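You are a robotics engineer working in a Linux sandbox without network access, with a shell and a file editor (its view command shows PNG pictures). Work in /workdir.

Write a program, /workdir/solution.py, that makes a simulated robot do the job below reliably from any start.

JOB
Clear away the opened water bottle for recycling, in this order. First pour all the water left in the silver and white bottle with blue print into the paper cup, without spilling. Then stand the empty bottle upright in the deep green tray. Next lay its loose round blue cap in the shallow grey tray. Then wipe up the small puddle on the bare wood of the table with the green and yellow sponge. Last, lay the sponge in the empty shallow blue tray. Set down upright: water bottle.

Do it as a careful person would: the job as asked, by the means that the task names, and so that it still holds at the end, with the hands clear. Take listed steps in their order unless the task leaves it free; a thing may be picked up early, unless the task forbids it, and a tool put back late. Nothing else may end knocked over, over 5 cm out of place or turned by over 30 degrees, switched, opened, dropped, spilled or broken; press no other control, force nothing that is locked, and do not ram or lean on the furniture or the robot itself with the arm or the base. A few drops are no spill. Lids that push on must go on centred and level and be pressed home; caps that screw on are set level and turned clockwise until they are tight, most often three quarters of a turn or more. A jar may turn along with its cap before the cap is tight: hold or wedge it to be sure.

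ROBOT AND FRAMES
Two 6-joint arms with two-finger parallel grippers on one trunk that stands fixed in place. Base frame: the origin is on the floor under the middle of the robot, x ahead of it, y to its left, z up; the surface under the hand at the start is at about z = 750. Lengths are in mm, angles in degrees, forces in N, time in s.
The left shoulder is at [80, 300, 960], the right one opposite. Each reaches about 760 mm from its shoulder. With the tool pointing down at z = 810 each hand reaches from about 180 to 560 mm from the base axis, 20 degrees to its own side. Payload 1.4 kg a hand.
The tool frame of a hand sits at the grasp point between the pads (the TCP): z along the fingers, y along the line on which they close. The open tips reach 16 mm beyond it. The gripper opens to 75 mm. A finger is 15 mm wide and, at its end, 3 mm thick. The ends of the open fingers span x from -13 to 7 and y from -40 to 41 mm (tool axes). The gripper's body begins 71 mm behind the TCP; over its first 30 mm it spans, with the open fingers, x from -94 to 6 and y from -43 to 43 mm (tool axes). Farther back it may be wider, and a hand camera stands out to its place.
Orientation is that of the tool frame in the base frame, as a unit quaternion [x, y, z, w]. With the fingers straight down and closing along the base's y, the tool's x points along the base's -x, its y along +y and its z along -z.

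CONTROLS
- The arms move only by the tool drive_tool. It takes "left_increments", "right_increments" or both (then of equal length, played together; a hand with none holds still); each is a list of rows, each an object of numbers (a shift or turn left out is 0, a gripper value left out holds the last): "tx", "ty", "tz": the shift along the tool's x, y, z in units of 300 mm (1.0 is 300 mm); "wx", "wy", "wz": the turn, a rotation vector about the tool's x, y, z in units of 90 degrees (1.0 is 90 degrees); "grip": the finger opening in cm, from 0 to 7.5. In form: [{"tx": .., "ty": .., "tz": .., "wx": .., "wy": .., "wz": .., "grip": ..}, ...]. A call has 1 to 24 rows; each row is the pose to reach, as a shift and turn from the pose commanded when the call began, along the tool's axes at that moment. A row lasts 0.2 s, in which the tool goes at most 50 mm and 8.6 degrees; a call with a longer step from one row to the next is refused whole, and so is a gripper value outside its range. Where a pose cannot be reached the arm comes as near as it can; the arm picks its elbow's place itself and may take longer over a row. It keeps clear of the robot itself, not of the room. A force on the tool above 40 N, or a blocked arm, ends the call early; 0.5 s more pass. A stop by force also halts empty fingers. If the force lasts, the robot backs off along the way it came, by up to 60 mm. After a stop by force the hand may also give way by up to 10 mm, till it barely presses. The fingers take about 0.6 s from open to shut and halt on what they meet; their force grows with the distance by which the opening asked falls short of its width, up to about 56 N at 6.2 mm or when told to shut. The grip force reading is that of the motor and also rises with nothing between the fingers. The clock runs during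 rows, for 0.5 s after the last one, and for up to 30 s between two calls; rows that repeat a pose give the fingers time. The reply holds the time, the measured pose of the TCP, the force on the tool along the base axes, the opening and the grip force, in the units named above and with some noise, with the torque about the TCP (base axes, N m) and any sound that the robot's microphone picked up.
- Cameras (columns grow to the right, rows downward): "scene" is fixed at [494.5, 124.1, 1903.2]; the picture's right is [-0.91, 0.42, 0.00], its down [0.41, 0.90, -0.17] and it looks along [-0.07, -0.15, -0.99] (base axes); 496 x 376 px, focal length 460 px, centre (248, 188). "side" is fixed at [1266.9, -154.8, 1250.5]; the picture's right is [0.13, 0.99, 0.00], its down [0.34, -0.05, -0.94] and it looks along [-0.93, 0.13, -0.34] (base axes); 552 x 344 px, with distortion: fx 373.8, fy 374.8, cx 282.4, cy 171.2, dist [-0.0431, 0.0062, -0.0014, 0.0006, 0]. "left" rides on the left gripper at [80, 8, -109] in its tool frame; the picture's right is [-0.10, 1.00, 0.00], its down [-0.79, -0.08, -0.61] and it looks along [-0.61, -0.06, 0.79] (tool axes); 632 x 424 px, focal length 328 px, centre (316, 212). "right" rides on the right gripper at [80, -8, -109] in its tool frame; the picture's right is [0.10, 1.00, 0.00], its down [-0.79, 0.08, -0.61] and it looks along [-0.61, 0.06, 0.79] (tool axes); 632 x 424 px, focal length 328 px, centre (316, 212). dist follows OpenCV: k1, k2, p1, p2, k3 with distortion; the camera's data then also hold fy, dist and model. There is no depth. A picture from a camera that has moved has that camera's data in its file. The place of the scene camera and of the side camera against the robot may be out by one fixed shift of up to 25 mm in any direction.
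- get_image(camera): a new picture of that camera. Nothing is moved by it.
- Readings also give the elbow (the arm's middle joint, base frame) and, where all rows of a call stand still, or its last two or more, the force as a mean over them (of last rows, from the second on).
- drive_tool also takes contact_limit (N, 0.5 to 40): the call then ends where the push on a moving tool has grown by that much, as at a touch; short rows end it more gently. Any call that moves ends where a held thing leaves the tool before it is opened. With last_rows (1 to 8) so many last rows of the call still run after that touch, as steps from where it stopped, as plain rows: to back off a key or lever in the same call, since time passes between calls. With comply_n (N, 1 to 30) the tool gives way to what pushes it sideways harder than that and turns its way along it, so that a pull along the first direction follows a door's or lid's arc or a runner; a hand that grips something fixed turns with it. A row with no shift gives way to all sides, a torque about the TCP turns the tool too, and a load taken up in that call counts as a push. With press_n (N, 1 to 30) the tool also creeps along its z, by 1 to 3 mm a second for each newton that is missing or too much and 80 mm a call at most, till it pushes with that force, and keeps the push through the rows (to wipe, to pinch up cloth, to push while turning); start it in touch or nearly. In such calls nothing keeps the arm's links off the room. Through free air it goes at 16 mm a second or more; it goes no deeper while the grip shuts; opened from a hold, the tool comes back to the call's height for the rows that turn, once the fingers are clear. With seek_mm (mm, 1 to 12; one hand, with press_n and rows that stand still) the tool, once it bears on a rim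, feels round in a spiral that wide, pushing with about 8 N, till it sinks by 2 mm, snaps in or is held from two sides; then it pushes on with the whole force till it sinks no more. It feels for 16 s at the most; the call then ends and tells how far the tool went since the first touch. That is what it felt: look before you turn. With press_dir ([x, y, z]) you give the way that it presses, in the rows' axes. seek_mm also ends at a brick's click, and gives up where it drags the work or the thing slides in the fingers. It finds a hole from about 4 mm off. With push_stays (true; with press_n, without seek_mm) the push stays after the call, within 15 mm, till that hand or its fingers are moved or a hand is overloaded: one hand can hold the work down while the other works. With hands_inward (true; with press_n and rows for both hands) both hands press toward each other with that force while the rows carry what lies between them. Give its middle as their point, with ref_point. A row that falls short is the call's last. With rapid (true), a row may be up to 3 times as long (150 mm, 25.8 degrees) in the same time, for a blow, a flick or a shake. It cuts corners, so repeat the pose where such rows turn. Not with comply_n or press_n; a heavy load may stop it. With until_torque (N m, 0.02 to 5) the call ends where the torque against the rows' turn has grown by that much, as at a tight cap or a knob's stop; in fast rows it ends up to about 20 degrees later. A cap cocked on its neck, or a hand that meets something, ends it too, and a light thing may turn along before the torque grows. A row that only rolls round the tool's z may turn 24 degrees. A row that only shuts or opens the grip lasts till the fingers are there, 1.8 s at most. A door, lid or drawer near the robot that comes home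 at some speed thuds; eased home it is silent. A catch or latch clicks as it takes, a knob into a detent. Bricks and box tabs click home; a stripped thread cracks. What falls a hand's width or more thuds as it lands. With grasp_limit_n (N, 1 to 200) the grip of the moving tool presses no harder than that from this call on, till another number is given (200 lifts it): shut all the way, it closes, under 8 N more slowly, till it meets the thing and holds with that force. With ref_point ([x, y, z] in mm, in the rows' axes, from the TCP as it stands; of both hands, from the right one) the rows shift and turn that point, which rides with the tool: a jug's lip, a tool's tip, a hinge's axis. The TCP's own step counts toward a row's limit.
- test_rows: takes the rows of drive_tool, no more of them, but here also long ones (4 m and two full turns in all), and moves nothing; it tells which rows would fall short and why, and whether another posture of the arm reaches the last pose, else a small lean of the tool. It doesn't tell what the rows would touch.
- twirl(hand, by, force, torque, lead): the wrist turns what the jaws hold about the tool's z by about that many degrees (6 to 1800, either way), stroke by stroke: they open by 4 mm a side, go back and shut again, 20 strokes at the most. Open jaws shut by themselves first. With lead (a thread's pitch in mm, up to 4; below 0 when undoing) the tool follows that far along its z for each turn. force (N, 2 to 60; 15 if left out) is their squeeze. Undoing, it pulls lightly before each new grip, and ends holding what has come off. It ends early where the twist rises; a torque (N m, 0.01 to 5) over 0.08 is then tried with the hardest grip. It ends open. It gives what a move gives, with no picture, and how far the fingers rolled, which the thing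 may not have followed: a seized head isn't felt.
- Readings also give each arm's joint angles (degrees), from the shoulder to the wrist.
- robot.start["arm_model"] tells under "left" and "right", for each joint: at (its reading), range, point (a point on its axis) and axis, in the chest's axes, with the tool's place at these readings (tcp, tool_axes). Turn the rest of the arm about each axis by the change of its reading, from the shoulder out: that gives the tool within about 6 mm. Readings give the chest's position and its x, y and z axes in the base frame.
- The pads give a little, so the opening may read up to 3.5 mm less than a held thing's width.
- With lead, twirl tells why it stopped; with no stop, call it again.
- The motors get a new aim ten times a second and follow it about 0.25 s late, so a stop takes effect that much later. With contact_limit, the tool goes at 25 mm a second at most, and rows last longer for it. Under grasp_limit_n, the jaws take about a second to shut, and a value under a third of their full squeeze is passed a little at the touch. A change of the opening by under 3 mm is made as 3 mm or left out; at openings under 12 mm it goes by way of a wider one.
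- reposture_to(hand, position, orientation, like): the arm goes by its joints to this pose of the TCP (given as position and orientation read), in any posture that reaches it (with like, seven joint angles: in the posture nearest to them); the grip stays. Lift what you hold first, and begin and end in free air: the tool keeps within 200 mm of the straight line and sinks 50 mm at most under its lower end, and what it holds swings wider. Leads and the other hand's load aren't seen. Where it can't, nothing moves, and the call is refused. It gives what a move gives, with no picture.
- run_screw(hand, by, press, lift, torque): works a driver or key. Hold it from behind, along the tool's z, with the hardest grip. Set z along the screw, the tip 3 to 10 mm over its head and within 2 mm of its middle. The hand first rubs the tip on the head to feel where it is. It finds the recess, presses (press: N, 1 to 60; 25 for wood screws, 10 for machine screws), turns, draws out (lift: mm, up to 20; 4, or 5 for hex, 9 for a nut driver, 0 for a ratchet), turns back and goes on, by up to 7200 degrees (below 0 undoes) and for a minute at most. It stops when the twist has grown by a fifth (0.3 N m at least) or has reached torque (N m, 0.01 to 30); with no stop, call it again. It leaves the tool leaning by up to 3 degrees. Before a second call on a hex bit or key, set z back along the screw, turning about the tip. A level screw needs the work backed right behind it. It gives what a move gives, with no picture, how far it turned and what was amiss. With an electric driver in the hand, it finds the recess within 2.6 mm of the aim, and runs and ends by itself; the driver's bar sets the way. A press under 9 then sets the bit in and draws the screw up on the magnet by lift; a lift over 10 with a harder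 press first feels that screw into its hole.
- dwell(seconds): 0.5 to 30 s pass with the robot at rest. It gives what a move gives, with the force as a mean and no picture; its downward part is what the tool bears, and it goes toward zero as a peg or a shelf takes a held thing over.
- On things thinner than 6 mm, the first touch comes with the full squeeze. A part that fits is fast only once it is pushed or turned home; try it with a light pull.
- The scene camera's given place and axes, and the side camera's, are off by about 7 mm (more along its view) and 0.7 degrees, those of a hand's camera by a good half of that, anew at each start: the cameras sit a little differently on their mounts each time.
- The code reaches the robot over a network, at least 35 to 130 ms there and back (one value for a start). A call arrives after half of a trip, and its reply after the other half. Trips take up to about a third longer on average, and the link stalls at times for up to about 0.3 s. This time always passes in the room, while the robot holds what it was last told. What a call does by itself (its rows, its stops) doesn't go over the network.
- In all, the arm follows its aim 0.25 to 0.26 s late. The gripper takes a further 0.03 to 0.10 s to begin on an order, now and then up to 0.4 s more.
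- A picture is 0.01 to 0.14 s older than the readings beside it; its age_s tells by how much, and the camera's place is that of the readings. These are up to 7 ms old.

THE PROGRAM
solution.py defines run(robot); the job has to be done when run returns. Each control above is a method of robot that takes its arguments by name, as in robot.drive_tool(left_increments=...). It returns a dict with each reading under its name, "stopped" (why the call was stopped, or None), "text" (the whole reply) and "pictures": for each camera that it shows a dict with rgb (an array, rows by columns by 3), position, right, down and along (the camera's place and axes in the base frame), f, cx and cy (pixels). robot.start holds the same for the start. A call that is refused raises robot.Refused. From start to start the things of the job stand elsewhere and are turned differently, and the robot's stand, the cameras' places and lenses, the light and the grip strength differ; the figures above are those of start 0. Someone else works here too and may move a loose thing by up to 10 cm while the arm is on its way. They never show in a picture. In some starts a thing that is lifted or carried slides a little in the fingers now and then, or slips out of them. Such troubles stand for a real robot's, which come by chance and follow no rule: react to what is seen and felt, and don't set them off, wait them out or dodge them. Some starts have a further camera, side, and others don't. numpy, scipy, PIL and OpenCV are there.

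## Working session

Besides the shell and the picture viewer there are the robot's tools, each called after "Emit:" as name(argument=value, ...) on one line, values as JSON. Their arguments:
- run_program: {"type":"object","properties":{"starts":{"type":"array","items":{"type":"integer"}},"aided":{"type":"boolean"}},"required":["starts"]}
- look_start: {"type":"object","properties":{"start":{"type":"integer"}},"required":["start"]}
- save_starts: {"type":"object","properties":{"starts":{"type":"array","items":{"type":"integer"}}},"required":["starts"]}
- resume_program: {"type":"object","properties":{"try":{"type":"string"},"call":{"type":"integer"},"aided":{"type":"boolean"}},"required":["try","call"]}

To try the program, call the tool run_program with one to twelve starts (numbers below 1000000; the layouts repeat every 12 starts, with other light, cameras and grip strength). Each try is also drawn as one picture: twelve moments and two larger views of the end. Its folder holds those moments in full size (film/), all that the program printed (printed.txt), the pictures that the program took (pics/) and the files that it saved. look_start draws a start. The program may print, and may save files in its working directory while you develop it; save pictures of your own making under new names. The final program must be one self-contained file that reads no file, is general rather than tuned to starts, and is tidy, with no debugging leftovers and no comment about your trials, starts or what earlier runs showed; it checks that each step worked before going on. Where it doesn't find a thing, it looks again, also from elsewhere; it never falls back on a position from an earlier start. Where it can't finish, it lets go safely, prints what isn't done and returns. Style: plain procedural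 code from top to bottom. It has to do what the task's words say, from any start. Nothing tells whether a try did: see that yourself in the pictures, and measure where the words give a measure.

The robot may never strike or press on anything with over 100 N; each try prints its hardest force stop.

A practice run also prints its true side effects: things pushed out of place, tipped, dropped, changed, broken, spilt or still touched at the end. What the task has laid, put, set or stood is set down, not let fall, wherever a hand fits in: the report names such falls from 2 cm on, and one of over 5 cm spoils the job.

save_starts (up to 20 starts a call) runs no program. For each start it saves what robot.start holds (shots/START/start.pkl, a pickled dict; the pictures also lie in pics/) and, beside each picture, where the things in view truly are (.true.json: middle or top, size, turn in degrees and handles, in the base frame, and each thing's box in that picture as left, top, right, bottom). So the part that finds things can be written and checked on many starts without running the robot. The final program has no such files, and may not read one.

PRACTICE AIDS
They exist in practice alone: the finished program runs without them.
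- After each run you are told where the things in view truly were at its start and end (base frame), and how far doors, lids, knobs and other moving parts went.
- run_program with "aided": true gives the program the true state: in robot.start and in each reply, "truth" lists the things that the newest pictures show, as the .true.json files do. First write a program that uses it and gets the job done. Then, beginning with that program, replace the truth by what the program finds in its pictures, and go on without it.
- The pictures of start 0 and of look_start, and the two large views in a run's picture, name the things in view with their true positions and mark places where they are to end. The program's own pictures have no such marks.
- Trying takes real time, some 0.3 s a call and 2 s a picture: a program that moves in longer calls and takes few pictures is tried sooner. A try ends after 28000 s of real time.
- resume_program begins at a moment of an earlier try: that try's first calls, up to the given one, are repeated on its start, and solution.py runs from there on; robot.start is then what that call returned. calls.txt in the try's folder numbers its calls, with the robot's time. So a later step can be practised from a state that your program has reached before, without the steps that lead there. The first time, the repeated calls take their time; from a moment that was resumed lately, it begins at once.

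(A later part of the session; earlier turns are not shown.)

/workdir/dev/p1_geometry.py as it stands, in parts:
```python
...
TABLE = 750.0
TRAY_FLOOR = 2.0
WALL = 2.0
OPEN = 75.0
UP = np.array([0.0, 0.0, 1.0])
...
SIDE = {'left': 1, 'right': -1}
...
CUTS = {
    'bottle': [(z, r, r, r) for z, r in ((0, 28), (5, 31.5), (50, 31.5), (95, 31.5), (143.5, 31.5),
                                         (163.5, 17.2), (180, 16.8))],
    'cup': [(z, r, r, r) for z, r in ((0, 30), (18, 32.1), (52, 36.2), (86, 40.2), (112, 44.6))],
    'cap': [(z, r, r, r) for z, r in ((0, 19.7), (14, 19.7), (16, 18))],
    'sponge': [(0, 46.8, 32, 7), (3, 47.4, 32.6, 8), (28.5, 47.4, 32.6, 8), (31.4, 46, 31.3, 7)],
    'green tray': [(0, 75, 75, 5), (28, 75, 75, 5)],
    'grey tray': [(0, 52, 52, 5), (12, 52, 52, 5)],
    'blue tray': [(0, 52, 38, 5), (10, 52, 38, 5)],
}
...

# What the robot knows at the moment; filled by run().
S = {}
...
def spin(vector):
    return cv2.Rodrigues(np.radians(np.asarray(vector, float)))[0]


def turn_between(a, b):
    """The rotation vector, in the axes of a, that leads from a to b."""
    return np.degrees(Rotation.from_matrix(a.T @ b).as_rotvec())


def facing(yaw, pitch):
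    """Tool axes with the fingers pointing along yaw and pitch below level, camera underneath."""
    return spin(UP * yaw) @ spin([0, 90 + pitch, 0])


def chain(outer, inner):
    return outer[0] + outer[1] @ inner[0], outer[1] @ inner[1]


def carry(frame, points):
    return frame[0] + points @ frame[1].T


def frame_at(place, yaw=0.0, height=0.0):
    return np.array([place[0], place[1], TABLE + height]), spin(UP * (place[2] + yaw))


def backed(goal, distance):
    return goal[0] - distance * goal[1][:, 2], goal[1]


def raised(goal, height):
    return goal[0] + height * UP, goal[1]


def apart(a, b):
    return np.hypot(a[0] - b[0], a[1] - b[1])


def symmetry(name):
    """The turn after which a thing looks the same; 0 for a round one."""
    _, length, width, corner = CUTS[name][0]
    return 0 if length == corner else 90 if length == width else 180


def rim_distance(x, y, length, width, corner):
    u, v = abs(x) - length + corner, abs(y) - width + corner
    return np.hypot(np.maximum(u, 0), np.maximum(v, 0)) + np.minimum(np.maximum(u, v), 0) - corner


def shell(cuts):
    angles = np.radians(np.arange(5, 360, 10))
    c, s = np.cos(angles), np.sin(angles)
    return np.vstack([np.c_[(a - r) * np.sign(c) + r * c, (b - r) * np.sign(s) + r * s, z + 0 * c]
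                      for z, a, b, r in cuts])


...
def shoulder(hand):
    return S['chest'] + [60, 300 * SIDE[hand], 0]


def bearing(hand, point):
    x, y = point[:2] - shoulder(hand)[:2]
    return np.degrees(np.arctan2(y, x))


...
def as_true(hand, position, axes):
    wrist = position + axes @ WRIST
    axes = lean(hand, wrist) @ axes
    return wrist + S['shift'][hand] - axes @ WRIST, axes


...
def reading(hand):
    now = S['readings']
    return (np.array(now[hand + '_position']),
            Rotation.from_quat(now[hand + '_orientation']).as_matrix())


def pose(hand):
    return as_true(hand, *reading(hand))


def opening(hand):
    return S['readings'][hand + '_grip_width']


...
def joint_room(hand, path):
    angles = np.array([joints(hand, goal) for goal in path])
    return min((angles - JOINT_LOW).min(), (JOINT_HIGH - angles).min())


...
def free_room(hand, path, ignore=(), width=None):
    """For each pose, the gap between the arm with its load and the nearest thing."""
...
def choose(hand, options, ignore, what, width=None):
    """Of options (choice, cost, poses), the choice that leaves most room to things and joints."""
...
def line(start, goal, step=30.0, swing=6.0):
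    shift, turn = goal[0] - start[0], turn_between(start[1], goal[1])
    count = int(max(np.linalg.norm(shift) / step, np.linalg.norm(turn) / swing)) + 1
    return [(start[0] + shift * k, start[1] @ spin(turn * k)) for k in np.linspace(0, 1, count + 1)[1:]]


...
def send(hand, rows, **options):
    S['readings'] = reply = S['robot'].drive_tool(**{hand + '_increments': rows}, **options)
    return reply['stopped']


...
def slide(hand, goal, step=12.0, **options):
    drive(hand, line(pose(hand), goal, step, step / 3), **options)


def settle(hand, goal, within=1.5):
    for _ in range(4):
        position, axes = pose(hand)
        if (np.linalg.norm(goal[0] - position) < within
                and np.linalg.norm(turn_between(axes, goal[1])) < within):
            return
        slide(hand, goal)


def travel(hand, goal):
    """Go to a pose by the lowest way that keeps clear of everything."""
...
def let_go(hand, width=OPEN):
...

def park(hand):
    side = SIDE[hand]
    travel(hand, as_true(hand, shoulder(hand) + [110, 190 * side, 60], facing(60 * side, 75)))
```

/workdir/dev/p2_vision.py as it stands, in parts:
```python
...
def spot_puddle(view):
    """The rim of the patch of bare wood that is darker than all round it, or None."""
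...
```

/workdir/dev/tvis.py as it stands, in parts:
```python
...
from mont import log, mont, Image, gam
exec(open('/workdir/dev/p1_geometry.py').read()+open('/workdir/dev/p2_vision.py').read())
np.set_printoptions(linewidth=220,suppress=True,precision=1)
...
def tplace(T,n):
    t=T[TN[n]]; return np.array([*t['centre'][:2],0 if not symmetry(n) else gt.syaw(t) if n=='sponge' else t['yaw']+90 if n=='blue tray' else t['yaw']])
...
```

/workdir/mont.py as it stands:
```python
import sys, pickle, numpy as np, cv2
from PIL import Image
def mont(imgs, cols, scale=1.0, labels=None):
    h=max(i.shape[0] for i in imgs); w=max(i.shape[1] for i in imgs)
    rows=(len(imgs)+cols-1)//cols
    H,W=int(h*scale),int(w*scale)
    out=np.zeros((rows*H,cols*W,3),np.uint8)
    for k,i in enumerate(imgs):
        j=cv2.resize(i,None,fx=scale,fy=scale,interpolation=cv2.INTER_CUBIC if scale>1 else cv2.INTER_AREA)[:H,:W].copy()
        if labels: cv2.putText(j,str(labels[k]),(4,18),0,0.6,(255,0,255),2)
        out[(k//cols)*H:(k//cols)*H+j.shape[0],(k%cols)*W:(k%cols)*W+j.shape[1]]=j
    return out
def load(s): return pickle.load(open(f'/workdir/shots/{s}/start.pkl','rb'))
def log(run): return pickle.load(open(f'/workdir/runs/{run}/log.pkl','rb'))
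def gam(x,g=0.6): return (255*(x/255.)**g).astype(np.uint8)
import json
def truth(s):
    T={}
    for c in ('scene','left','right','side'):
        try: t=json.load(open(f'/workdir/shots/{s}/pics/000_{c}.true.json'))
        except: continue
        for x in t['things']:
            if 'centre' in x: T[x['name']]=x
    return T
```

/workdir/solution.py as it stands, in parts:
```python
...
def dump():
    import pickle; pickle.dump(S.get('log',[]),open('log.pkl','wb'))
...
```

```bash
cd /workdir && cat > dev/p3_steps.py <<'EOF'

# ---------------------------------------------------------------- finding

def outward(hand, place, back, height, pitch, aside=0.0):
    """A pose short of a place on the table, facing it from the hand's shoulder."""
    yaw = bearing(hand, place)
    return carry(frame_at((*place[:2], yaw)), np.array([-back, aside, height])), facing(yaw, pitch)


def survey(hand):
    """Poses from which a hand's camera sees its part of the table."""
    return [as_true(hand, shoulder(hand) + spin(UP * yaw) @ [reach, 0, 70], facing(yaw, pitch))
            for yaw, reach, pitch in SIDE[hand] * np.array([[1, 0, 0]]) * [[0], [-45], [25]]
            + [(0, 230, 85), (0, 300, 80), (0, 260, 85)]]


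def search(seen, what):
    """Look from above, then with the hands out of the way, then with each free hand."""
    if seen('scene'):
        return
    for hand in SIDE:
        park(hand)
    if seen('scene'):
        return
    for hand in SIDE:
        for spot_to_look_from in survey(hand) if S['held'][hand] != 'bottle' else []:
            travel(hand, spot_to_look_from)
            if seen(hand):
                return
        park(hand)
    raise RuntimeError(f'the {what} is nowhere to be seen')


def locate(name):
    search(lambda camera: name in look(camera, name, everywhere=True), name)


def view_from_above(hand, place, height=0.0):
    """Bring the hand's camera over a place, with a load beside the line of sight."""
    asides = (70, -70) if S['held'][hand] == 'sponge' else (0, 50, -50)
    poses = [(outward(hand, place, back + height / 4.5, 140 + 0.64 * height + rise, pitch, aside), abs(aside) / 5 + cost)
             for aside in asides for back, rise, pitch, cost in ((65, 0, 73, 0), (120, 10, 62, 8), (30, 50, 85, 12))]
    travel(hand, choose(hand, [(goal, cost, [goal]) for goal, cost in poses], (), 'look'))


def find(hand, name):
    """Go and see a thing with the hand's camera, looking for it anew if it has gone."""
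    look('scene')
    for _ in range(4):
        if name not in S['places']:
            locate(name)
        place = S['places'][name]
        view_from_above(hand, place, CUTS[name][-1][0])
        if name not in look(hand, name):
            locate(name)
        elif apart(place, S['places'][name]) < 25:
            return
    raise RuntimeError(f'the {hand} camera does not show the {name}')


def stays(name, *cameras):
    """Whether one of the cameras shows a thing; raises if it has been moved."""
    place = S['places'][name]
    seen = any(name in look(camera, name) for camera in cameras)
    if apart(place, S['places'][name]) > 20:
        raise RuntimeError(f'the {name} has been moved')
    return seen


def aim(name, local):
    return chain(frame_at(S['places'][name]), local)


def home_in(hand, name, local, within):
    """Move, look and correct, till the tool has a pose that is given in a thing's own frame."""
    for _ in range(4):
        slide(hand, aim(name, local))
        if not stays(name, hand, hand):
            raise RuntimeError(f'the {name} is no longer in sight')
        if near(pose(hand), aim(name, local), within):
            return


def lies_in(name, tray, margin=0.0):
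    foot = carry(frame_at(S['places'][name]), shell(CUTS[name][:1]))
    origin, axes = frame_at(S['places'][tray])
    x, y, _ = ((foot - origin) @ axes).T
    return rim_distance(x, y, *CUTS[tray][0][1:]).max() < margin - WALL


# ---------------------------------------------------------------- picking and placing

def yaws_for(hand, name, place):
    """Ways to face a thing, as turns in the frame of its place, each with its cost."""
    ahead = bearing(hand, place) - place[2]
    turns = (0, 180) if name == 'sponge' else ahead + np.arange(-70, 71, 10)
    return [(yaw, abs((yaw - ahead + 180) % 360 - 180) / 10) for yaw in turns]


def pinch(name, yaw, pitch):
    """The tool's pose, in a thing's own frame, for taking it."""
    height, depth, _ = GRASP[name]
    return backed((UP * height, facing(yaw, pitch)), depth)


def close_on(hand, name, yaw):
    """Shut the fingers on a thing, check what they hold and note how it sits in them."""
    width = 2 * CUTS[name][1][2]
    if name == 'sponge':
        grip(hand, SPONGE_SQUEEZE)
    else:
        grip(hand, 0, 200 if name == 'bottle' else 20)
        if not width - 7 < opening(hand) < width + 3:
            grip(hand, OPEN)
            raise RuntimeError(f'the fingers did not close on the {name}')
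    (origin, own), (position, axes) = frame_at(S['places'][name], yaw), pose(hand)
    centred = position - axes[:, 1] * (axes[:, 1] @ (position - origin - UP * GRASP[name][0]))
    S['hold'][hand] = (centred - origin) @ own, own.T @ axes
    S['held'][hand], S['grip width'][hand] = name, opening(hand)


def fetch(hand, name):
    """Pick a thing up from the table, unless the hand has it already."""
    if S['held'][hand] == name:
        return
    find(hand, name)
    stages = (85, 40, 0) if name == 'bottle' else (50,)
    options = [((yaw, pitch), cost + 5 * k,
                [aim(name, backed(pinch(name, yaw, pitch), back)) for back in (0, 40, 85)])
               for k, pitch in enumerate(GRASP[name][2]) for yaw, cost in yaws_for(hand, name, S['places'][name])]
    yaw, pitch = choose(hand, options, (name, 'table'), 'take the ' + name, OPEN)
    local = pinch(name, yaw, pitch)
    travel(hand, aim(name, backed(local, stages[0] + 10)))
    if not stays(name, hand, hand):
        raise RuntimeError(f'the {name} is no longer in sight')
    for back in stages:
        home_in(hand, name, backed(local, back), 2.5)
    if stages[-1]:
        home_in(hand, name, backed(local, 22), 1.5)
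        settle(hand, aim(name, local))
    close_on(hand, name, yaw)
    slide(hand, raised(pose(hand), 60), 8)


def seat(hand, tray, clearing):
    """The tool's pose, in a tray's own frame, that sets the load down in its middle."""
    name, place = S['held'][hand], S['places'][tray]
    poses = [(chain((UP * TRAY_FLOOR, spin(UP * yaw)), S['hold'][hand]), yaw, cost)
             for yaw, cost in yaws_for(hand, name, place)]
    return choose(hand, [(yaw, cost, [aim(tray, way) for way in (local, raised(local, 60), backed(local, clearing))])
                         for local, yaw, cost in poses], (tray, 'table'), 'reach the ' + tray, OPEN)


def seated(hand, yaw):
    return chain((UP * TRAY_FLOOR, spin(UP * yaw)), S['hold'][hand])


def set_down(hand, goal):
    """Lower the load till it bears, open the fingers and draw them back."""
    name = S['held'][hand]
    settle(hand, raised(goal, 10))
    slide(hand, raised(goal, -8 if name == 'bottle' else -4), 3, contact_limit=7)
    let_go(hand, 58 if name == 'cap' else OPEN)
    slide(hand, backed(pose(hand), 80 if name == 'bottle' else 55), 8)
    grip(hand, OPEN)


def check_in(hand, name, tray, margin=0.0):
    if name not in look(hand, name, tray) and not {name, tray} <= set(look('scene', name, tray)):
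        find(hand, name)
    if not lies_in(name, tray, margin):
        raise RuntimeError(f'the {name} is not in the {tray}')


def lay_in(name, tray, margin=0.0):
    """Lay a low thing in its tray with the right hand."""
    fetch('right', name)
    find('right', tray)
    yaw = seat('right', tray, 55)
    travel('right', aim(tray, backed(seated('right', yaw), 60)))
    stays(tray, 'right')
    home_in('right', tray, backed(seated('right', yaw), 45), 2)
    set_down('right', aim(tray, seated('right', yaw)))
    check_in('right', name, tray, margin)


# ---------------------------------------------------------------- the steps

def tipped(cup, heading, twist, tilt):
    """The left tool's pose with the bottle tilted towards a heading and its lip at the cup."""
    short = np.interp(tilt, (0, 45, 70, 100, 135), (90, 35, 18, 18, 8))
    over = np.interp(tilt, (0, 45, 70, 90, 110), (130, 90, 52, 36, 27))
    origin, level = frame_at((*cup[:2], heading), 0, CUTS['cup'][-1][0])
    axes = level @ spin([0, tilt, 0])
    foot = origin + level @ [-short, 0, over] - axes @ [16, 0, CUTS['bottle'][-1][0]]
    return chain((foot, axes @ spin(UP * twist)), S['hold']['left'])


def pour():
    """Empty the bottle into the cup, with the right hand's camera watching the cup."""
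    fetch('left', 'bottle')
    look('scene')
    if 'cup' not in S['places']:
        locate('cup')
    cup = S['places']['cup']
    ahead = bearing('left', cup)
    heading, twist = choose('left', [((ahead - turn, twist), (abs(turn - 75) + abs(twist - 45)) / 10,
                                      [tipped(cup, ahead - turn, twist, tilt) for tilt in (0, 45, 70, 90, 115, 138)])
                                     for turn in range(30, 121, 15) for twist in range(15, 91, 15)], ('cup',), 'pour')
    posts = [(carry(frame_at((*cup[:2], yaw)), np.array([-250, 0, 235])), facing(yaw, 62)) for yaw in (65, 80, 50, 95)]
    travel('right', choose('right', [(post, k, [post]) for k, post in enumerate(posts)], (), 'watch the cup'))
    travel('left', tipped(cup, heading, twist, 0))
    passed = []
    try:
        for tilt in (0, 22, 45, 55, 65, 75, 85, 95, 105, 115, 127, 138):
            passed.append(tilt)
            drive('left', line(pose('left'), tipped(cup, heading, twist, tilt), 10, 1.1 if 45 < tilt < 120 else 2.5))
            if tilt < 60 and not stays('cup', 'right', 'scene'):
                raise RuntimeError('the cup is not in sight')
        S['readings'] = S['robot'].dwell(seconds=4)
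    finally:
        for tilt in passed[-3::-2] + [0] if S['held']['left'] else []:
            slide('left', tipped(cup, heading, twist, tilt))


def stand_bottle():
    """Stand the bottle in the green tray."""
    fetch('left', 'bottle')
    park('right')
    locate('green tray')
    yaw = seat('left', 'green tray', 80)
    travel('left', aim('green tray', raised(seated('left', yaw), 60)))
    stays('green tray', 'scene')
    set_down('left', aim('green tray', seated('left', yaw)))
    check_in('left', 'bottle', 'green tray')


def lay_cap():
    park('left')
    lay_in('cap', 'grey tray')


def wipe_lanes(wet, yaw):
    """Strokes (from, to) of the sponge's middle over wet points, and the share they pass well over."""
    frame = frame_at((*wet.mean(axis=0), yaw))
    local = (wet - frame[0][:2]) @ frame[1][:2, :2]
    low, high = local.min(axis=0), local.max(axis=0)
    steps = np.arange(min(low[0], -30), max(high[0], 30) + 1, 6)
    lanes, wiped = [], np.zeros(len(wet), bool)
    for y in np.linspace(low[1], high[1], int((high[1] - low[1]) / 18) + 2):
        path = [chain(frame, chain((np.array([x, y, 0]), np.eye(3)), S['hold']['right'])) for x in steps]
        free = (free_room('right', path, ('table',)) > 12) & [joint_room('right', [goal]) > 6 for goal in path]
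        run = max(np.split(np.arange(len(steps)), np.flatnonzero(np.diff(free)) + 1), key=lambda k: free[k].sum())
        if free[run].sum() > 2:
            lanes.append([path[run[0]], path[run[-1]]][::-1 if len(lanes) % 2 else 1])
            wiped |= ((abs(local[:, 1] - y) < 22) & (local[:, 0] > steps[run[0]] - 35)
                      & (local[:, 0] < steps[run[-1]] + 35))
    return lanes, wiped.mean()


def wipe_over(wet):
    """Rub the sponge to and fro over wet points, facing the way that reaches most of them."""
    ahead = bearing('right', wet.mean(axis=0))
    plans = [(wipe_lanes(wet, ahead + turn), abs(turn)) for turn in range(-60, 61, 15)]
    (lanes, _), _ = max(plans, key=lambda plan: plan[0][1] + 0.01 * len(plan[0][0]) - plan[1] / 1000)
    if not lanes:
        raise RuntimeError('no room to wipe')
    stops = [goal for lane in lanes for goal in lane]
    travel('right', raised(stops[0], 40))
    settle('right', raised(stops[0], 10), 3)
    slide('right', raised(stops[0], -6), 3, contact_limit=5)
    for position, axes in stops[1:]:
        for _ in range(2):
            here = pose('right')[0]
            if apart(here, position) > 6:
                slide('right', (np.r_[position[:2], here[2]], axes), 9, press_n=4, press_dir=(-UP @ axes).tolist())
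    slide('right', raised(pose('right'), 50))


def see_water(centre):
    """Points on the rim of the water that the right hand's camera shows round a centre."""
    view_from_above('right', centre)
    view = make_view(snap('right'))
    study(view)
    return wet_points(view, centre)[0]


def wipe():
    """Wipe till the puddle is gone."""
    if S['puddle'] is None:
        search(note_puddle, 'puddle')
    fetch('right', 'sponge')
    centre = S['puddle'].mean(axis=0)
    look('scene')
    wet = S['puddle']
    see_water(centre)
    for _ in range(3):
        wipe_over(wet)
        wet = see_water(centre)
        if len(wet) == 0:
            return


def lay_sponge():
    lay_in('sponge', 'blue tray', 1.5)


def note_puddle(camera):
    view = make_view(snap(camera))
    study(view)
    S['puddle'] = spot_puddle(view)
    return S['puddle'] is not None


def prepare():
    """Learn how the cameras sit on the hands, and where everything lies."""
    S['readings'] = S['robot'].dwell(seconds=0.5)
    shots = {hand: [snap(hand)] for hand in SIDE}
    for hand in SIDE:
        slide(hand, raised(pose(hand), 110), 24)
        travel(hand, survey(hand)[0])
        shots[hand].append(snap(hand))
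        park(hand)
        find_mount(hand, [snap(hand)] + shots[hand])
    look('scene', *CUTS)
    for hand in SIDE:
        study(make_view(shots[hand][1]))
    note_puddle('scene')
    for name in CUTS:
        if name not in S['places']:
            locate(name)


def withdraw(hand):
    """Lift a low hand clear of the things round it."""
    if pose(hand)[0][2] < TABLE + 140:
        slide(hand, raised(pose(hand), 50) if S['held'][hand] else backed(pose(hand), 55))


def attempt(step, tries=5):
    for _ in range(tries):
        try:
            step()
            return True
        except (RuntimeError, S['robot'].Refused) as trouble:
            print(f'{step.__name__}: {trouble}')
            for hand in SIDE:
                withdraw(hand)
    return False


def run(robot):
    S.update({'robot': robot, 'readings': robot.start, 'chest': np.array(robot.start['chest position']),
              'places': {}, 'puddle': None, 'wood': {}, 'mount': {}, 'hold': {}, 'grip width': {},
              'held': dict.fromkeys(SIDE), 'doubt': {'scene': 0.01, 'left': 2.5, 'right': 2.5},
              'shift': {hand: np.zeros(3) for hand in SIDE}, 'tilt': {hand: np.zeros(3) for hand in SIDE}})
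    for step in (prepare, pour, stand_bottle, lay_cap, wipe, lay_sponge):
        if not attempt(step):
            print('Not done:', step.__name__)
            return
    park('right')
    look('scene')
EOF
cat > /tmp/edit.py <<'EOF'
s=open('/workdir/dev/p1_geometry.py').read()
s=s.replace("""# What the robot knows""","""# How each thing is taken: height of the pinch, its depth beyond the TCP, and pitches of the fingers.
GRASP = {'bottle': (100, 0, (18, 26, 34)), 'cap': (10.5, 9, (56, 70, 85)), 'sponge': (19, 9, (56, 70, 85))}
SPONGE_SQUEEZE = 44.0

# What the robot knows""")
s=s.replace('''def symmetry(name):''','''def near(a, b, within):
    return np.linalg.norm(a[0] - b[0]) < within and np.linalg.norm(turn_between(a[1], b[1])) < within


def symmetry(name):''')
s=s.replace("""        position, axes = pose(hand)
        if (np.linalg.norm(goal[0] - position) < within
                and np.linalg.norm(turn_between(axes, goal[1])) < within):
            return
""","""        if near(pose(hand), goal, within):
            return
""")
a=s.index('def park(hand)')
s=s[:a]+'''def park(hand):
    """Swing a hand out to its side, keeping a bottle upright."""
    out = shoulder(hand), spin(UP * 60 * SIDE[hand])
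    goal = chain(out, (np.array([220, 0, 60]), facing(0, 75)))
    if S['held'][hand] == 'bottle':
        goal = chain(out, chain((np.array([430, 0, 0]), np.eye(3)), S['hold'][hand]))
    if not near(pose(hand), goal, 30):
        travel(hand, goal)
'''
open('/workdir/dev/p1_geometry.py','w').write(s)
s=open('/workdir/dev/p3_steps.py').read()
a=s.index('def survey'); b=s.index('def search')
s=s[:a]+'''def survey(hand):
    """Poses from which a hand's camera sees its part of the table."""
    return [chain((shoulder(hand), spin(UP * yaw * SIDE[hand])), (np.array([reach, 0, 70]), facing(0, pitch)))
            for yaw, reach, pitch in ((0, 230, 85), (-42, 330, 78), (25, 280, 82))]


'''+s[b:]
open('/workdir/dev/p3_steps.py','w').write(s)
EOF
./py /tmp/edit.py
cat > dev/wrap.py <<'EOF'

# ---- development logging
import pickle as _pk, time as _tm, traceback as _tb
_TN={'bottle':'water can','cup':'paper cup','cap':'water can cap','sponge':'sponge','green tray':'green dice tray','grey tray':'grey plate tray','blue tray':'blue card tray'}
_LOG=[]; _T={}; _N=[0]
np.set_printoptions(linewidth=220,suppress=True,precision=1)
def _who():
    return '/'.join(f.name for f in _tb.extract_stack() if f.name in _SHOW)
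_SHOW='prepare pour stand_bottle lay_cap wipe lay_sponge fetch find search home_in set_down check_in wipe_over see_water settle travel withdraw park stays check_load'.split()
class _Robot:
    def __init__(s,r): s.r=r; s.start=r.start; s.Refused=r.Refused
    def __getattr__(s,k):
        def f(**a):
            _N[0]+=1; r=getattr(s.r,k)(**a)
            if r.get('truth'): _T.update({t['name']:t for t in r['truth'] if 'centre' in t})
            if k=='drive_tool':
                h='left' if 'left_increments' in a else 'right'
                x=[l for l in r['text'].split('\n') if any(w in l for w in ('sound','hear','slid','slip'))]
                if r['stopped'] or x: print('   !',_N[0],h,(r['stopped'] or '')[:150],*x)
            return r
        return f
_snap,_study,_drive,_grip,_run,_mv=snap,study,drive,grip,run,make_view
def snap(camera):
    s=_snap(camera); pic=dict(s[1]); pic['rgb']=cv2.imencode('.png',pic['rgb'])[1]
    _LOG.append({'n':_N[0],'who':_who(),'camera':camera,'pic':pic,'readings':{k:v for k,v in S['readings'].items() if k not in('pictures','text','truth')},'truth':dict(_T),
      'S':_pk.loads(_pk.dumps({k:v for k,v in S.items() if k not in('robot','readings','dbg puddle')}))})
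    return s
def study(view,wanted=(),everywhere=False):
    old=dict(S['places']); c=view['camera']; sh=S['shift'].get(c,0)*1
    f=_study(view,wanted,everywhere)
    mv=[f'{n}{(S["places"][n]-old[n])}' for n in old if n in S['places'] and apart(old[n],S['places'][n])>8]
    print('  look',len(_LOG)-1,_who(),c,'+'.join(wanted) if len(wanted)<4 else 'all','->',','.join(n[:5] for n in f),'MISS' if set(wanted)-set(f) else '',*(('d',S['shift'][c]-sh,'tilt',S['tilt'][c]) if c!='scene' else ()),*mv)
    return f
def drive(hand,path,**o):
    try: _drive(hand,path,**o)
    finally:
        p,R=pose(hand); r=S['readings']; print(' go',_N[0],_who(),hand,len(path),'t',r['time_s'],'at',p,'err',p-path[-1][0],round(np.linalg.norm(turn_between(R,path[-1][1])),1),'F',r[hand+'_wrist_force'],'w',opening(hand))
def grip(hand,width,force=200):
    _grip(hand,width,force); print(' grip',_N[0],hand,width,'->',opening(hand),S['readings'][hand+'_finger_force'])
def run(robot):
    try: _run(_Robot(robot))
    except Exception: _tb.print_exc(); print(_tb.format_exc())
    finally:
        try: snap('scene')
        except Exception: pass
        _pk.dump(_LOG,open('log.pkl','wb'))
EOF
cat > build.sh <<'EOF'
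#!/bin/bash
cd /workdir; cat dev/p1_geometry.py <(echo) dev/p2_vision.py <(echo) dev/p3_steps.py > solution.py; [ "$1" = final ] || cat dev/wrap.py >> solution.py; python3 -m py_compile solution.py; rm -rf __pycache__; wc -l solution.py
EOF
chmod +x build.sh; cat > dev/sim.py <<'EOF'
"""kinematic dry run with perfect sight"""
import sys,pickle,time
from mont import log
exec(''.join(open(f'/workdir/dev/{f}.py').read() for f in ('p1_geometry','p2_vision','p3_steps')))
import gt,tvis
np.set_printoptions(linewidth=220,suppress=True,precision=1)
import os
if not os.path.exists('/workdir/dev/layouts.pkl'):
    pickle.dump([({n:tvis.tplace(log(f'005_start{s+12}')[-1][4],n) for n in CUTS},log(f'005_start{s+12}')[0][3]) for s in range(12)],open('/workdir/dev/layouts.pkl','wb'))
LAY=pickle.load(open('/workdir/dev/layouts.pkl','rb'))
PUD=[(550,-174),(550,-76),(502,-131),(552,-177),(549,-72),(550,-130),(549,-174),(499,-126),(547,-80),(501,-125),(547,-76),(502,-76)]
class Fake:
    class Refused(Exception): pass
    def __init__(s,r): s.start=s.r=dict(r); s.rows=0; s.gap={}; s.room=99
    def dwell(s,seconds): return s.r
    def drive_tool(s,**a):
        h='left' if 'left_increments' in a else 'right'; r=dict(s.r); p=np.array(r[h+'_position']); R=Rotation.from_quat(r[h+'_orientation']).as_matrix(); q,Q=p,R; path=[]
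        for row in a[h+'_increments']:
            n=p+R@[300*row.get(k,0) for k in('tx','ty','tz')]; N=R@spin([90*row.get(k,0) for k in('wx','wy','wz')])
            if np.linalg.norm(n-q)>50 or np.linalg.norm(turn_between(Q,N))>8.6: raise s.Refused('step')
            q,Q=n,N; s.rows+=1; path.append((q,Q))
            if 'grip' in row: r[h+'_grip_width']=row['grip']*10 or (61.4 if h=='left' else 38.6)
        r[h+'_position']=q; r[h+'_orientation']=Rotation.from_matrix(Q).as_quat(); r['stopped']=None; s.r=r
        import traceback; st=[f.name for f in traceback.extract_stack()]; step=st[st.index('attempt')+1] if 'attempt' in st else 'end'
        ign={'lay_cap':('cap','grey tray'),'wipe':('sponge',),'lay_sponge':('blue tray',),'pour':('bottle',),'stand_bottle':('bottle','green tray')}.get(step,()) if 'travel' not in st else ()
        g=free_room(h,path,ign+('table',)).min(); k=step+('T' if 'travel' in st else ''); s.gap[k]=min(s.gap.get(k,99),g); s.room=min(s.room,joint_room(h,path))
        if S['held'][h]=='bottle' and 'travel' in st: s.gap['tilt']=max(s.gap.get('tilt',0),max(np.degrees(np.arccos(min(1,(R@S['hold'][h][1].T)[2,2]))) for p,R in path))
        return r
def look(c,*w,everywhere=False): return list(S['places'])
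def snap(c): return None
def make_view(s): return None
def study(*a): return []
def find_mount(*a): S['places']=S['places'] or {k:v.copy() for k,v in PL.items()}
def note_puddle(c): S['puddle']=shell([(0,36,36,36)])[:,:2]+PU; return True
def wet_points(v,c): return np.zeros((0,2)),1
_wl=wipe_lanes
def wipe_lanes(w,y):
    r=_wl(w,y); S['cover']=max(S.get('cover',0),r[1]); return r
rng=np.random.default_rng(int(sys.argv[2]) if len(sys.argv)>2 else 0)
for s in range(12):
    PL={k:v.astype(float) for k,v in LAY[s][0].items()}; PU=np.array(PUD[s]); note=''
    while sys.argv[1]!='0':
        n=rng.choice(list(CUTS)); a=rng.uniform(0,6.3); p=PL[n]+[*(rng.uniform(40,100)*np.array([np.cos(a),np.sin(a)])),0]; rad=lambda n:np.hypot(*CUTS[n][-1][1:3]) if symmetry(n) else CUTS[n][-2][1]
        if 350<p[0]<620 and all(apart(p,PL[m])>rad(n)+rad(m)+10 for m in CUTS if m!=n) and apart(p,PU)>rad(n)+40: PL[n]=p; note=f'{n}{p[:2]}'; break
    S.clear(); r=Fake(LAY[s][1]); t=time.time(); run(r)
    print(s,note,'rows',r.rows,'room',round(r.room),{k:round(v) for k,v in r.gap.items() if v<25},'cover',round(S.get('cover',0),2),round(time.time()-t))
EOF
./py dev/sim.py 0
```

```text
0  rows 612 room 1 {'pour': 13, 'tilt': 11, 'wipe': 13, 'lay_sponge': -11} cover 1.0 1
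1  rows 650 room 4 {'pour': 22, 'tilt': 4, 'lay_cap': 24, 'lay_sponge': -11} cover 1.0 1
2  rows 598 room 4 {'pour': 22, 'tilt': 14, 'wipe': 8, 'lay_sponge': -11} cover 1.0 1
3  rows 621 room 3 {'pour': 17, 'tilt': 3, 'wipe': 15, 'lay_sponge': -11} cover 1.0 1
4  rows 636 room 2 {'pour': 22, 'tilt': 12, 'wipe': 11, 'lay_sponge': -11} cover 1.0 1
5  rows 624 room 3 {'pour': 17, 'tilt': 0, 'wipe': 9, 'lay_sponge': -11} cover 1.0 1
6  rows 630 room 3 {'pour': 17, 'tilt': 2, 'lay_sponge': -11} cover 1.0 1
7  rows 609 room 4 {'pour': 17, 'tilt': 0, 'lay_cap': 22, 'wipe': 13, 'lay_sponge': -11} cover 1.0 1
8  rows 627 room 2 {'pour': 22, 'tilt': 9, 'wipe': 10, 'lay_sponge': -11} cover 1.0 1
9  rows 605 room 4 {'pour': 22, 'tilt': 12, 'wipe': 10, 'lay_sponge': -11} cover 1.0 1
10  rows 611 room 4 {'pour': 22, 'tilt': 8, 'wipe': 12, 'lay_sponge': -11} cover 1.0 1
11  rows 622 room 4 {'pour': 22, 'tilt': 8, 'wipe': 13, 'lay_sponge': -11} cover 1.0 1
```

```bash
cd /workdir && ./build.sh
```

```text
1176 solution.py
```

Emit:
run_program(starts=[24], aided=true)

```text
start 24: the program ran to its end; ended at 256 s after 205 calls; force stops 0; side effects: none; picture: runs/006_start24/film.png
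truly, at the start (base frame, mm): water can middle [579.0, 146.0, 840.0], turned -147.0 degrees; paper cup middle [475.0, 46.0, 806.0], turned -175.0 degrees; green dice tray top [531.0, 292.0, 752.0], turned -11.0 degrees; water can cap middle [410.0, -100.0, 758.0], turned -90.0 degrees; grey plate tray top [599.0, -306.0, 752.0], turned -94.0 degrees; sponge middle [390.0, -242.0, 766.0]; blue card tray top [421.0, -358.0, 752.0], turned 177.0 degrees; blue card tray middle [421.0, -358.0, 755.0], turned 87.0 degrees; green dice tray middle [531.0, 292.0, 764.0], turned -101.0 degrees; grey plate tray middle [599.0, -306.0, 756.0], turned 176.0 degrees; round power plug middle [710.0, -235.0, 755.0], turned 90.0 degrees; laminated guide board middle [707.0, 330.0, 752.0], turned 180.0 degrees; white charging plug middle [711.0, -435.0, 754.0], turned 90.0 degrees; black touchscreen wallet middle [716.0, -137.0, 756.0], turned -169.0 degrees; chip card reader middle [700.0, -516.0, 771.0], turned -180.0 degrees; orange opening pick middle [727.0, -104.0, 751.0], turned 176.0 degrees
truly, at the end (base frame, mm): water can middle [534.0, 289.0, 842.0], turned -123.0 degrees; paper cup middle [475.0, 46.0, 806.0], turned -175.0 degrees; green dice tray top [531.0, 292.0, 752.0], turned -11.0 degrees; water can cap middle [591.0, -306.0, 760.0], turned -121.0 degrees; grey plate tray top [589.0, -306.0, 752.0], turned -95.0 degrees; sponge middle [430.0, -359.0, 768.0]; blue card tray top [428.0, -358.0, 752.0], turned 176.0 degrees; blue card tray middle [428.0, -358.0, 755.0], turned 86.0 degrees; grey plate tray middle [589.0, -306.0, 756.0], turned 175.0 degrees; white charging plug middle [711.0, -435.0, 754.0], turned 90.0 degrees; round power plug middle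 [710.0, -235.0, 755.0], turned 90.0 degrees; spray bottle trigger middle [410.0, -738.0, 975.0], turned to -0.0 degrees (shut 0.0, open 20.0); chip card reader middle [700.0, -516.0, 771.0], turned -180.0 degrees; rubber stamp middle [660.0, -630.0, 790.0], turned -90.0 degrees; black touchscreen wallet middle [716.0, -137.0, 756.0], turned -169.0 degrees; spray bottle middle [410.0, -775.0, 885.0], turned -90.0 degrees
truly, parts that move: spray bottle trigger turns from 0 (shut) to 20 (open) degrees: -0 at the start, -0 to -0 on the way, -0 at the end; cased miner fan turns from 0 (shut) to 360 (open) degrees: 0 at the start, 0 to 0 on the way, 0 at the end; touchscreen wallet side button slides from 0 (shut) to 0 (open) mm: -0 at the start, -0 to -0 on the way, -0 at the end
4 F [-3.6, -0.2, 1.9] w 44.6
 go 183 lay_sponge/set_down/settle right 1 t 240.0 at [ 403.2 -379.1  787.5] err [-1.   0.6 -0.8] 0.5 F [-3.8, 0.8, 1.5] w 44.6
 go 184 lay_sponge/set_down right 5 t 241.6 at [ 411.3 -380.5  778.8] err [ 7.1 -0.8  4.4] 1.2 F [-2.2, 0.4, 4.1] w 44.9
 grip 185 right 75.0 -> 74.9 0.0
 go 186 lay_sponge/set_down right 7 t 244.7 at [ 380.8 -378.9  817.5] err [ 1.4  0.6 -5.1] 0.5 F [3.4, 0.0, -1.9] w 74.9
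 grip 187 right 75.0 -> 74.9 0.1
  look 66 lay_sponge/check_in right sponge+blue tray -> blue  MISS d [-3.8  0.3 -0.3] tilt [-1.1  1.7 -2.6]
  look 67 lay_sponge/check_in scene sponge+blue tray -> bottl,cup,green,cap,grey ,spong MISS sponge[ 6.2  7.3 -0.4]
  look 68 lay_sponge/check_in/find scene  -> bottl,cup,green,cap,grey  
 go 191 lay_sponge/check_in/find/travel right 4 t 248.7 at [ 345.6 -357.6  906.6] err [-4.4  1.4 -3.5] 1.1 F [-2.0, -1.0, -2.9] w 74.9
  look 69 lay_sponge/check_in/find right sponge -> spong,grey   d [ 2.5 -2.3 -7. ] tilt [-0.5 -0.  -2.8]
lay_sponge: the sponge is not in the blue tray
  look 70 lay_sponge/fetch/find scene  -> bottl,cup,green,cap,spong,grey  
 go 194 lay_sponge/fetch/find/travel right 1 t 250.3 at [ 350.1 -358.7  909.7] err [ 0.1  0.1 -0.4] 0.5 F [0.3, -0.5, -1.8] w 74.9
  look 71 lay_sponge/fetch/find right sponge -> spong,grey   d [-2.2 -0.  -2.4] tilt [-0.4 -0.6 -2.9]
lay_sponge: no room or reach to take the sponge
  look 72 lay_sponge/fetch/find scene  -> bottl,cup,green,cap,spong,grey  
 go 197 lay_sponge/fetch/find/travel right 1 t 251.9 at [ 351.3 -359.4  913.2] err [ 1.3 -0.5  3.1] 0.8 F [-2.8, 0.0, -0.7] w 74.9
  look 73 lay_sponge/fetch/find right sponge -> spong,blue ,grey   d [-3.1 -0.5 -1.9] tilt [-0.6 -1.1 -3. ]
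lay_sponge: no room or reach to take the sponge
  look 74 lay_sponge/fetch/find scene  -> bottl,cup,green,cap,spong,grey  
 go 200 lay_sponge/fetch/find/travel right 1 t 253.7 at [ 349.2 -359.4  911.6] err [-0.8 -0.6  1.5] 0.1 F [-4.2, 0.7, -1.9] w 74.9
  look 75 lay_sponge/fetch/find right sponge -> spong,grey   d [ 0.9  1.4 -1.1] tilt [-0.9 -1.4 -3.1]
lay_sponge: no room or reach to take the sponge
  look 76 lay_sponge/fetch/find scene  -> bottl,cup,green,cap,spong,grey  
 go 203 lay_sponge/fetch/find/travel right 1 t 255.2 at [ 350.8 -359.3  910.6] err [ 0.8 -0.4  0.5] 0.4 F [-2.9, -0.3, -0.6] w 74.9
  look 77 lay_sponge/fetch/find right sponge -> spong,grey   d [-0.5  1.5  1. ] tilt [-1.  -1.4 -3.1]
lay_sponge: no room or reach to take the sponge
Not done: lay_sponge
```

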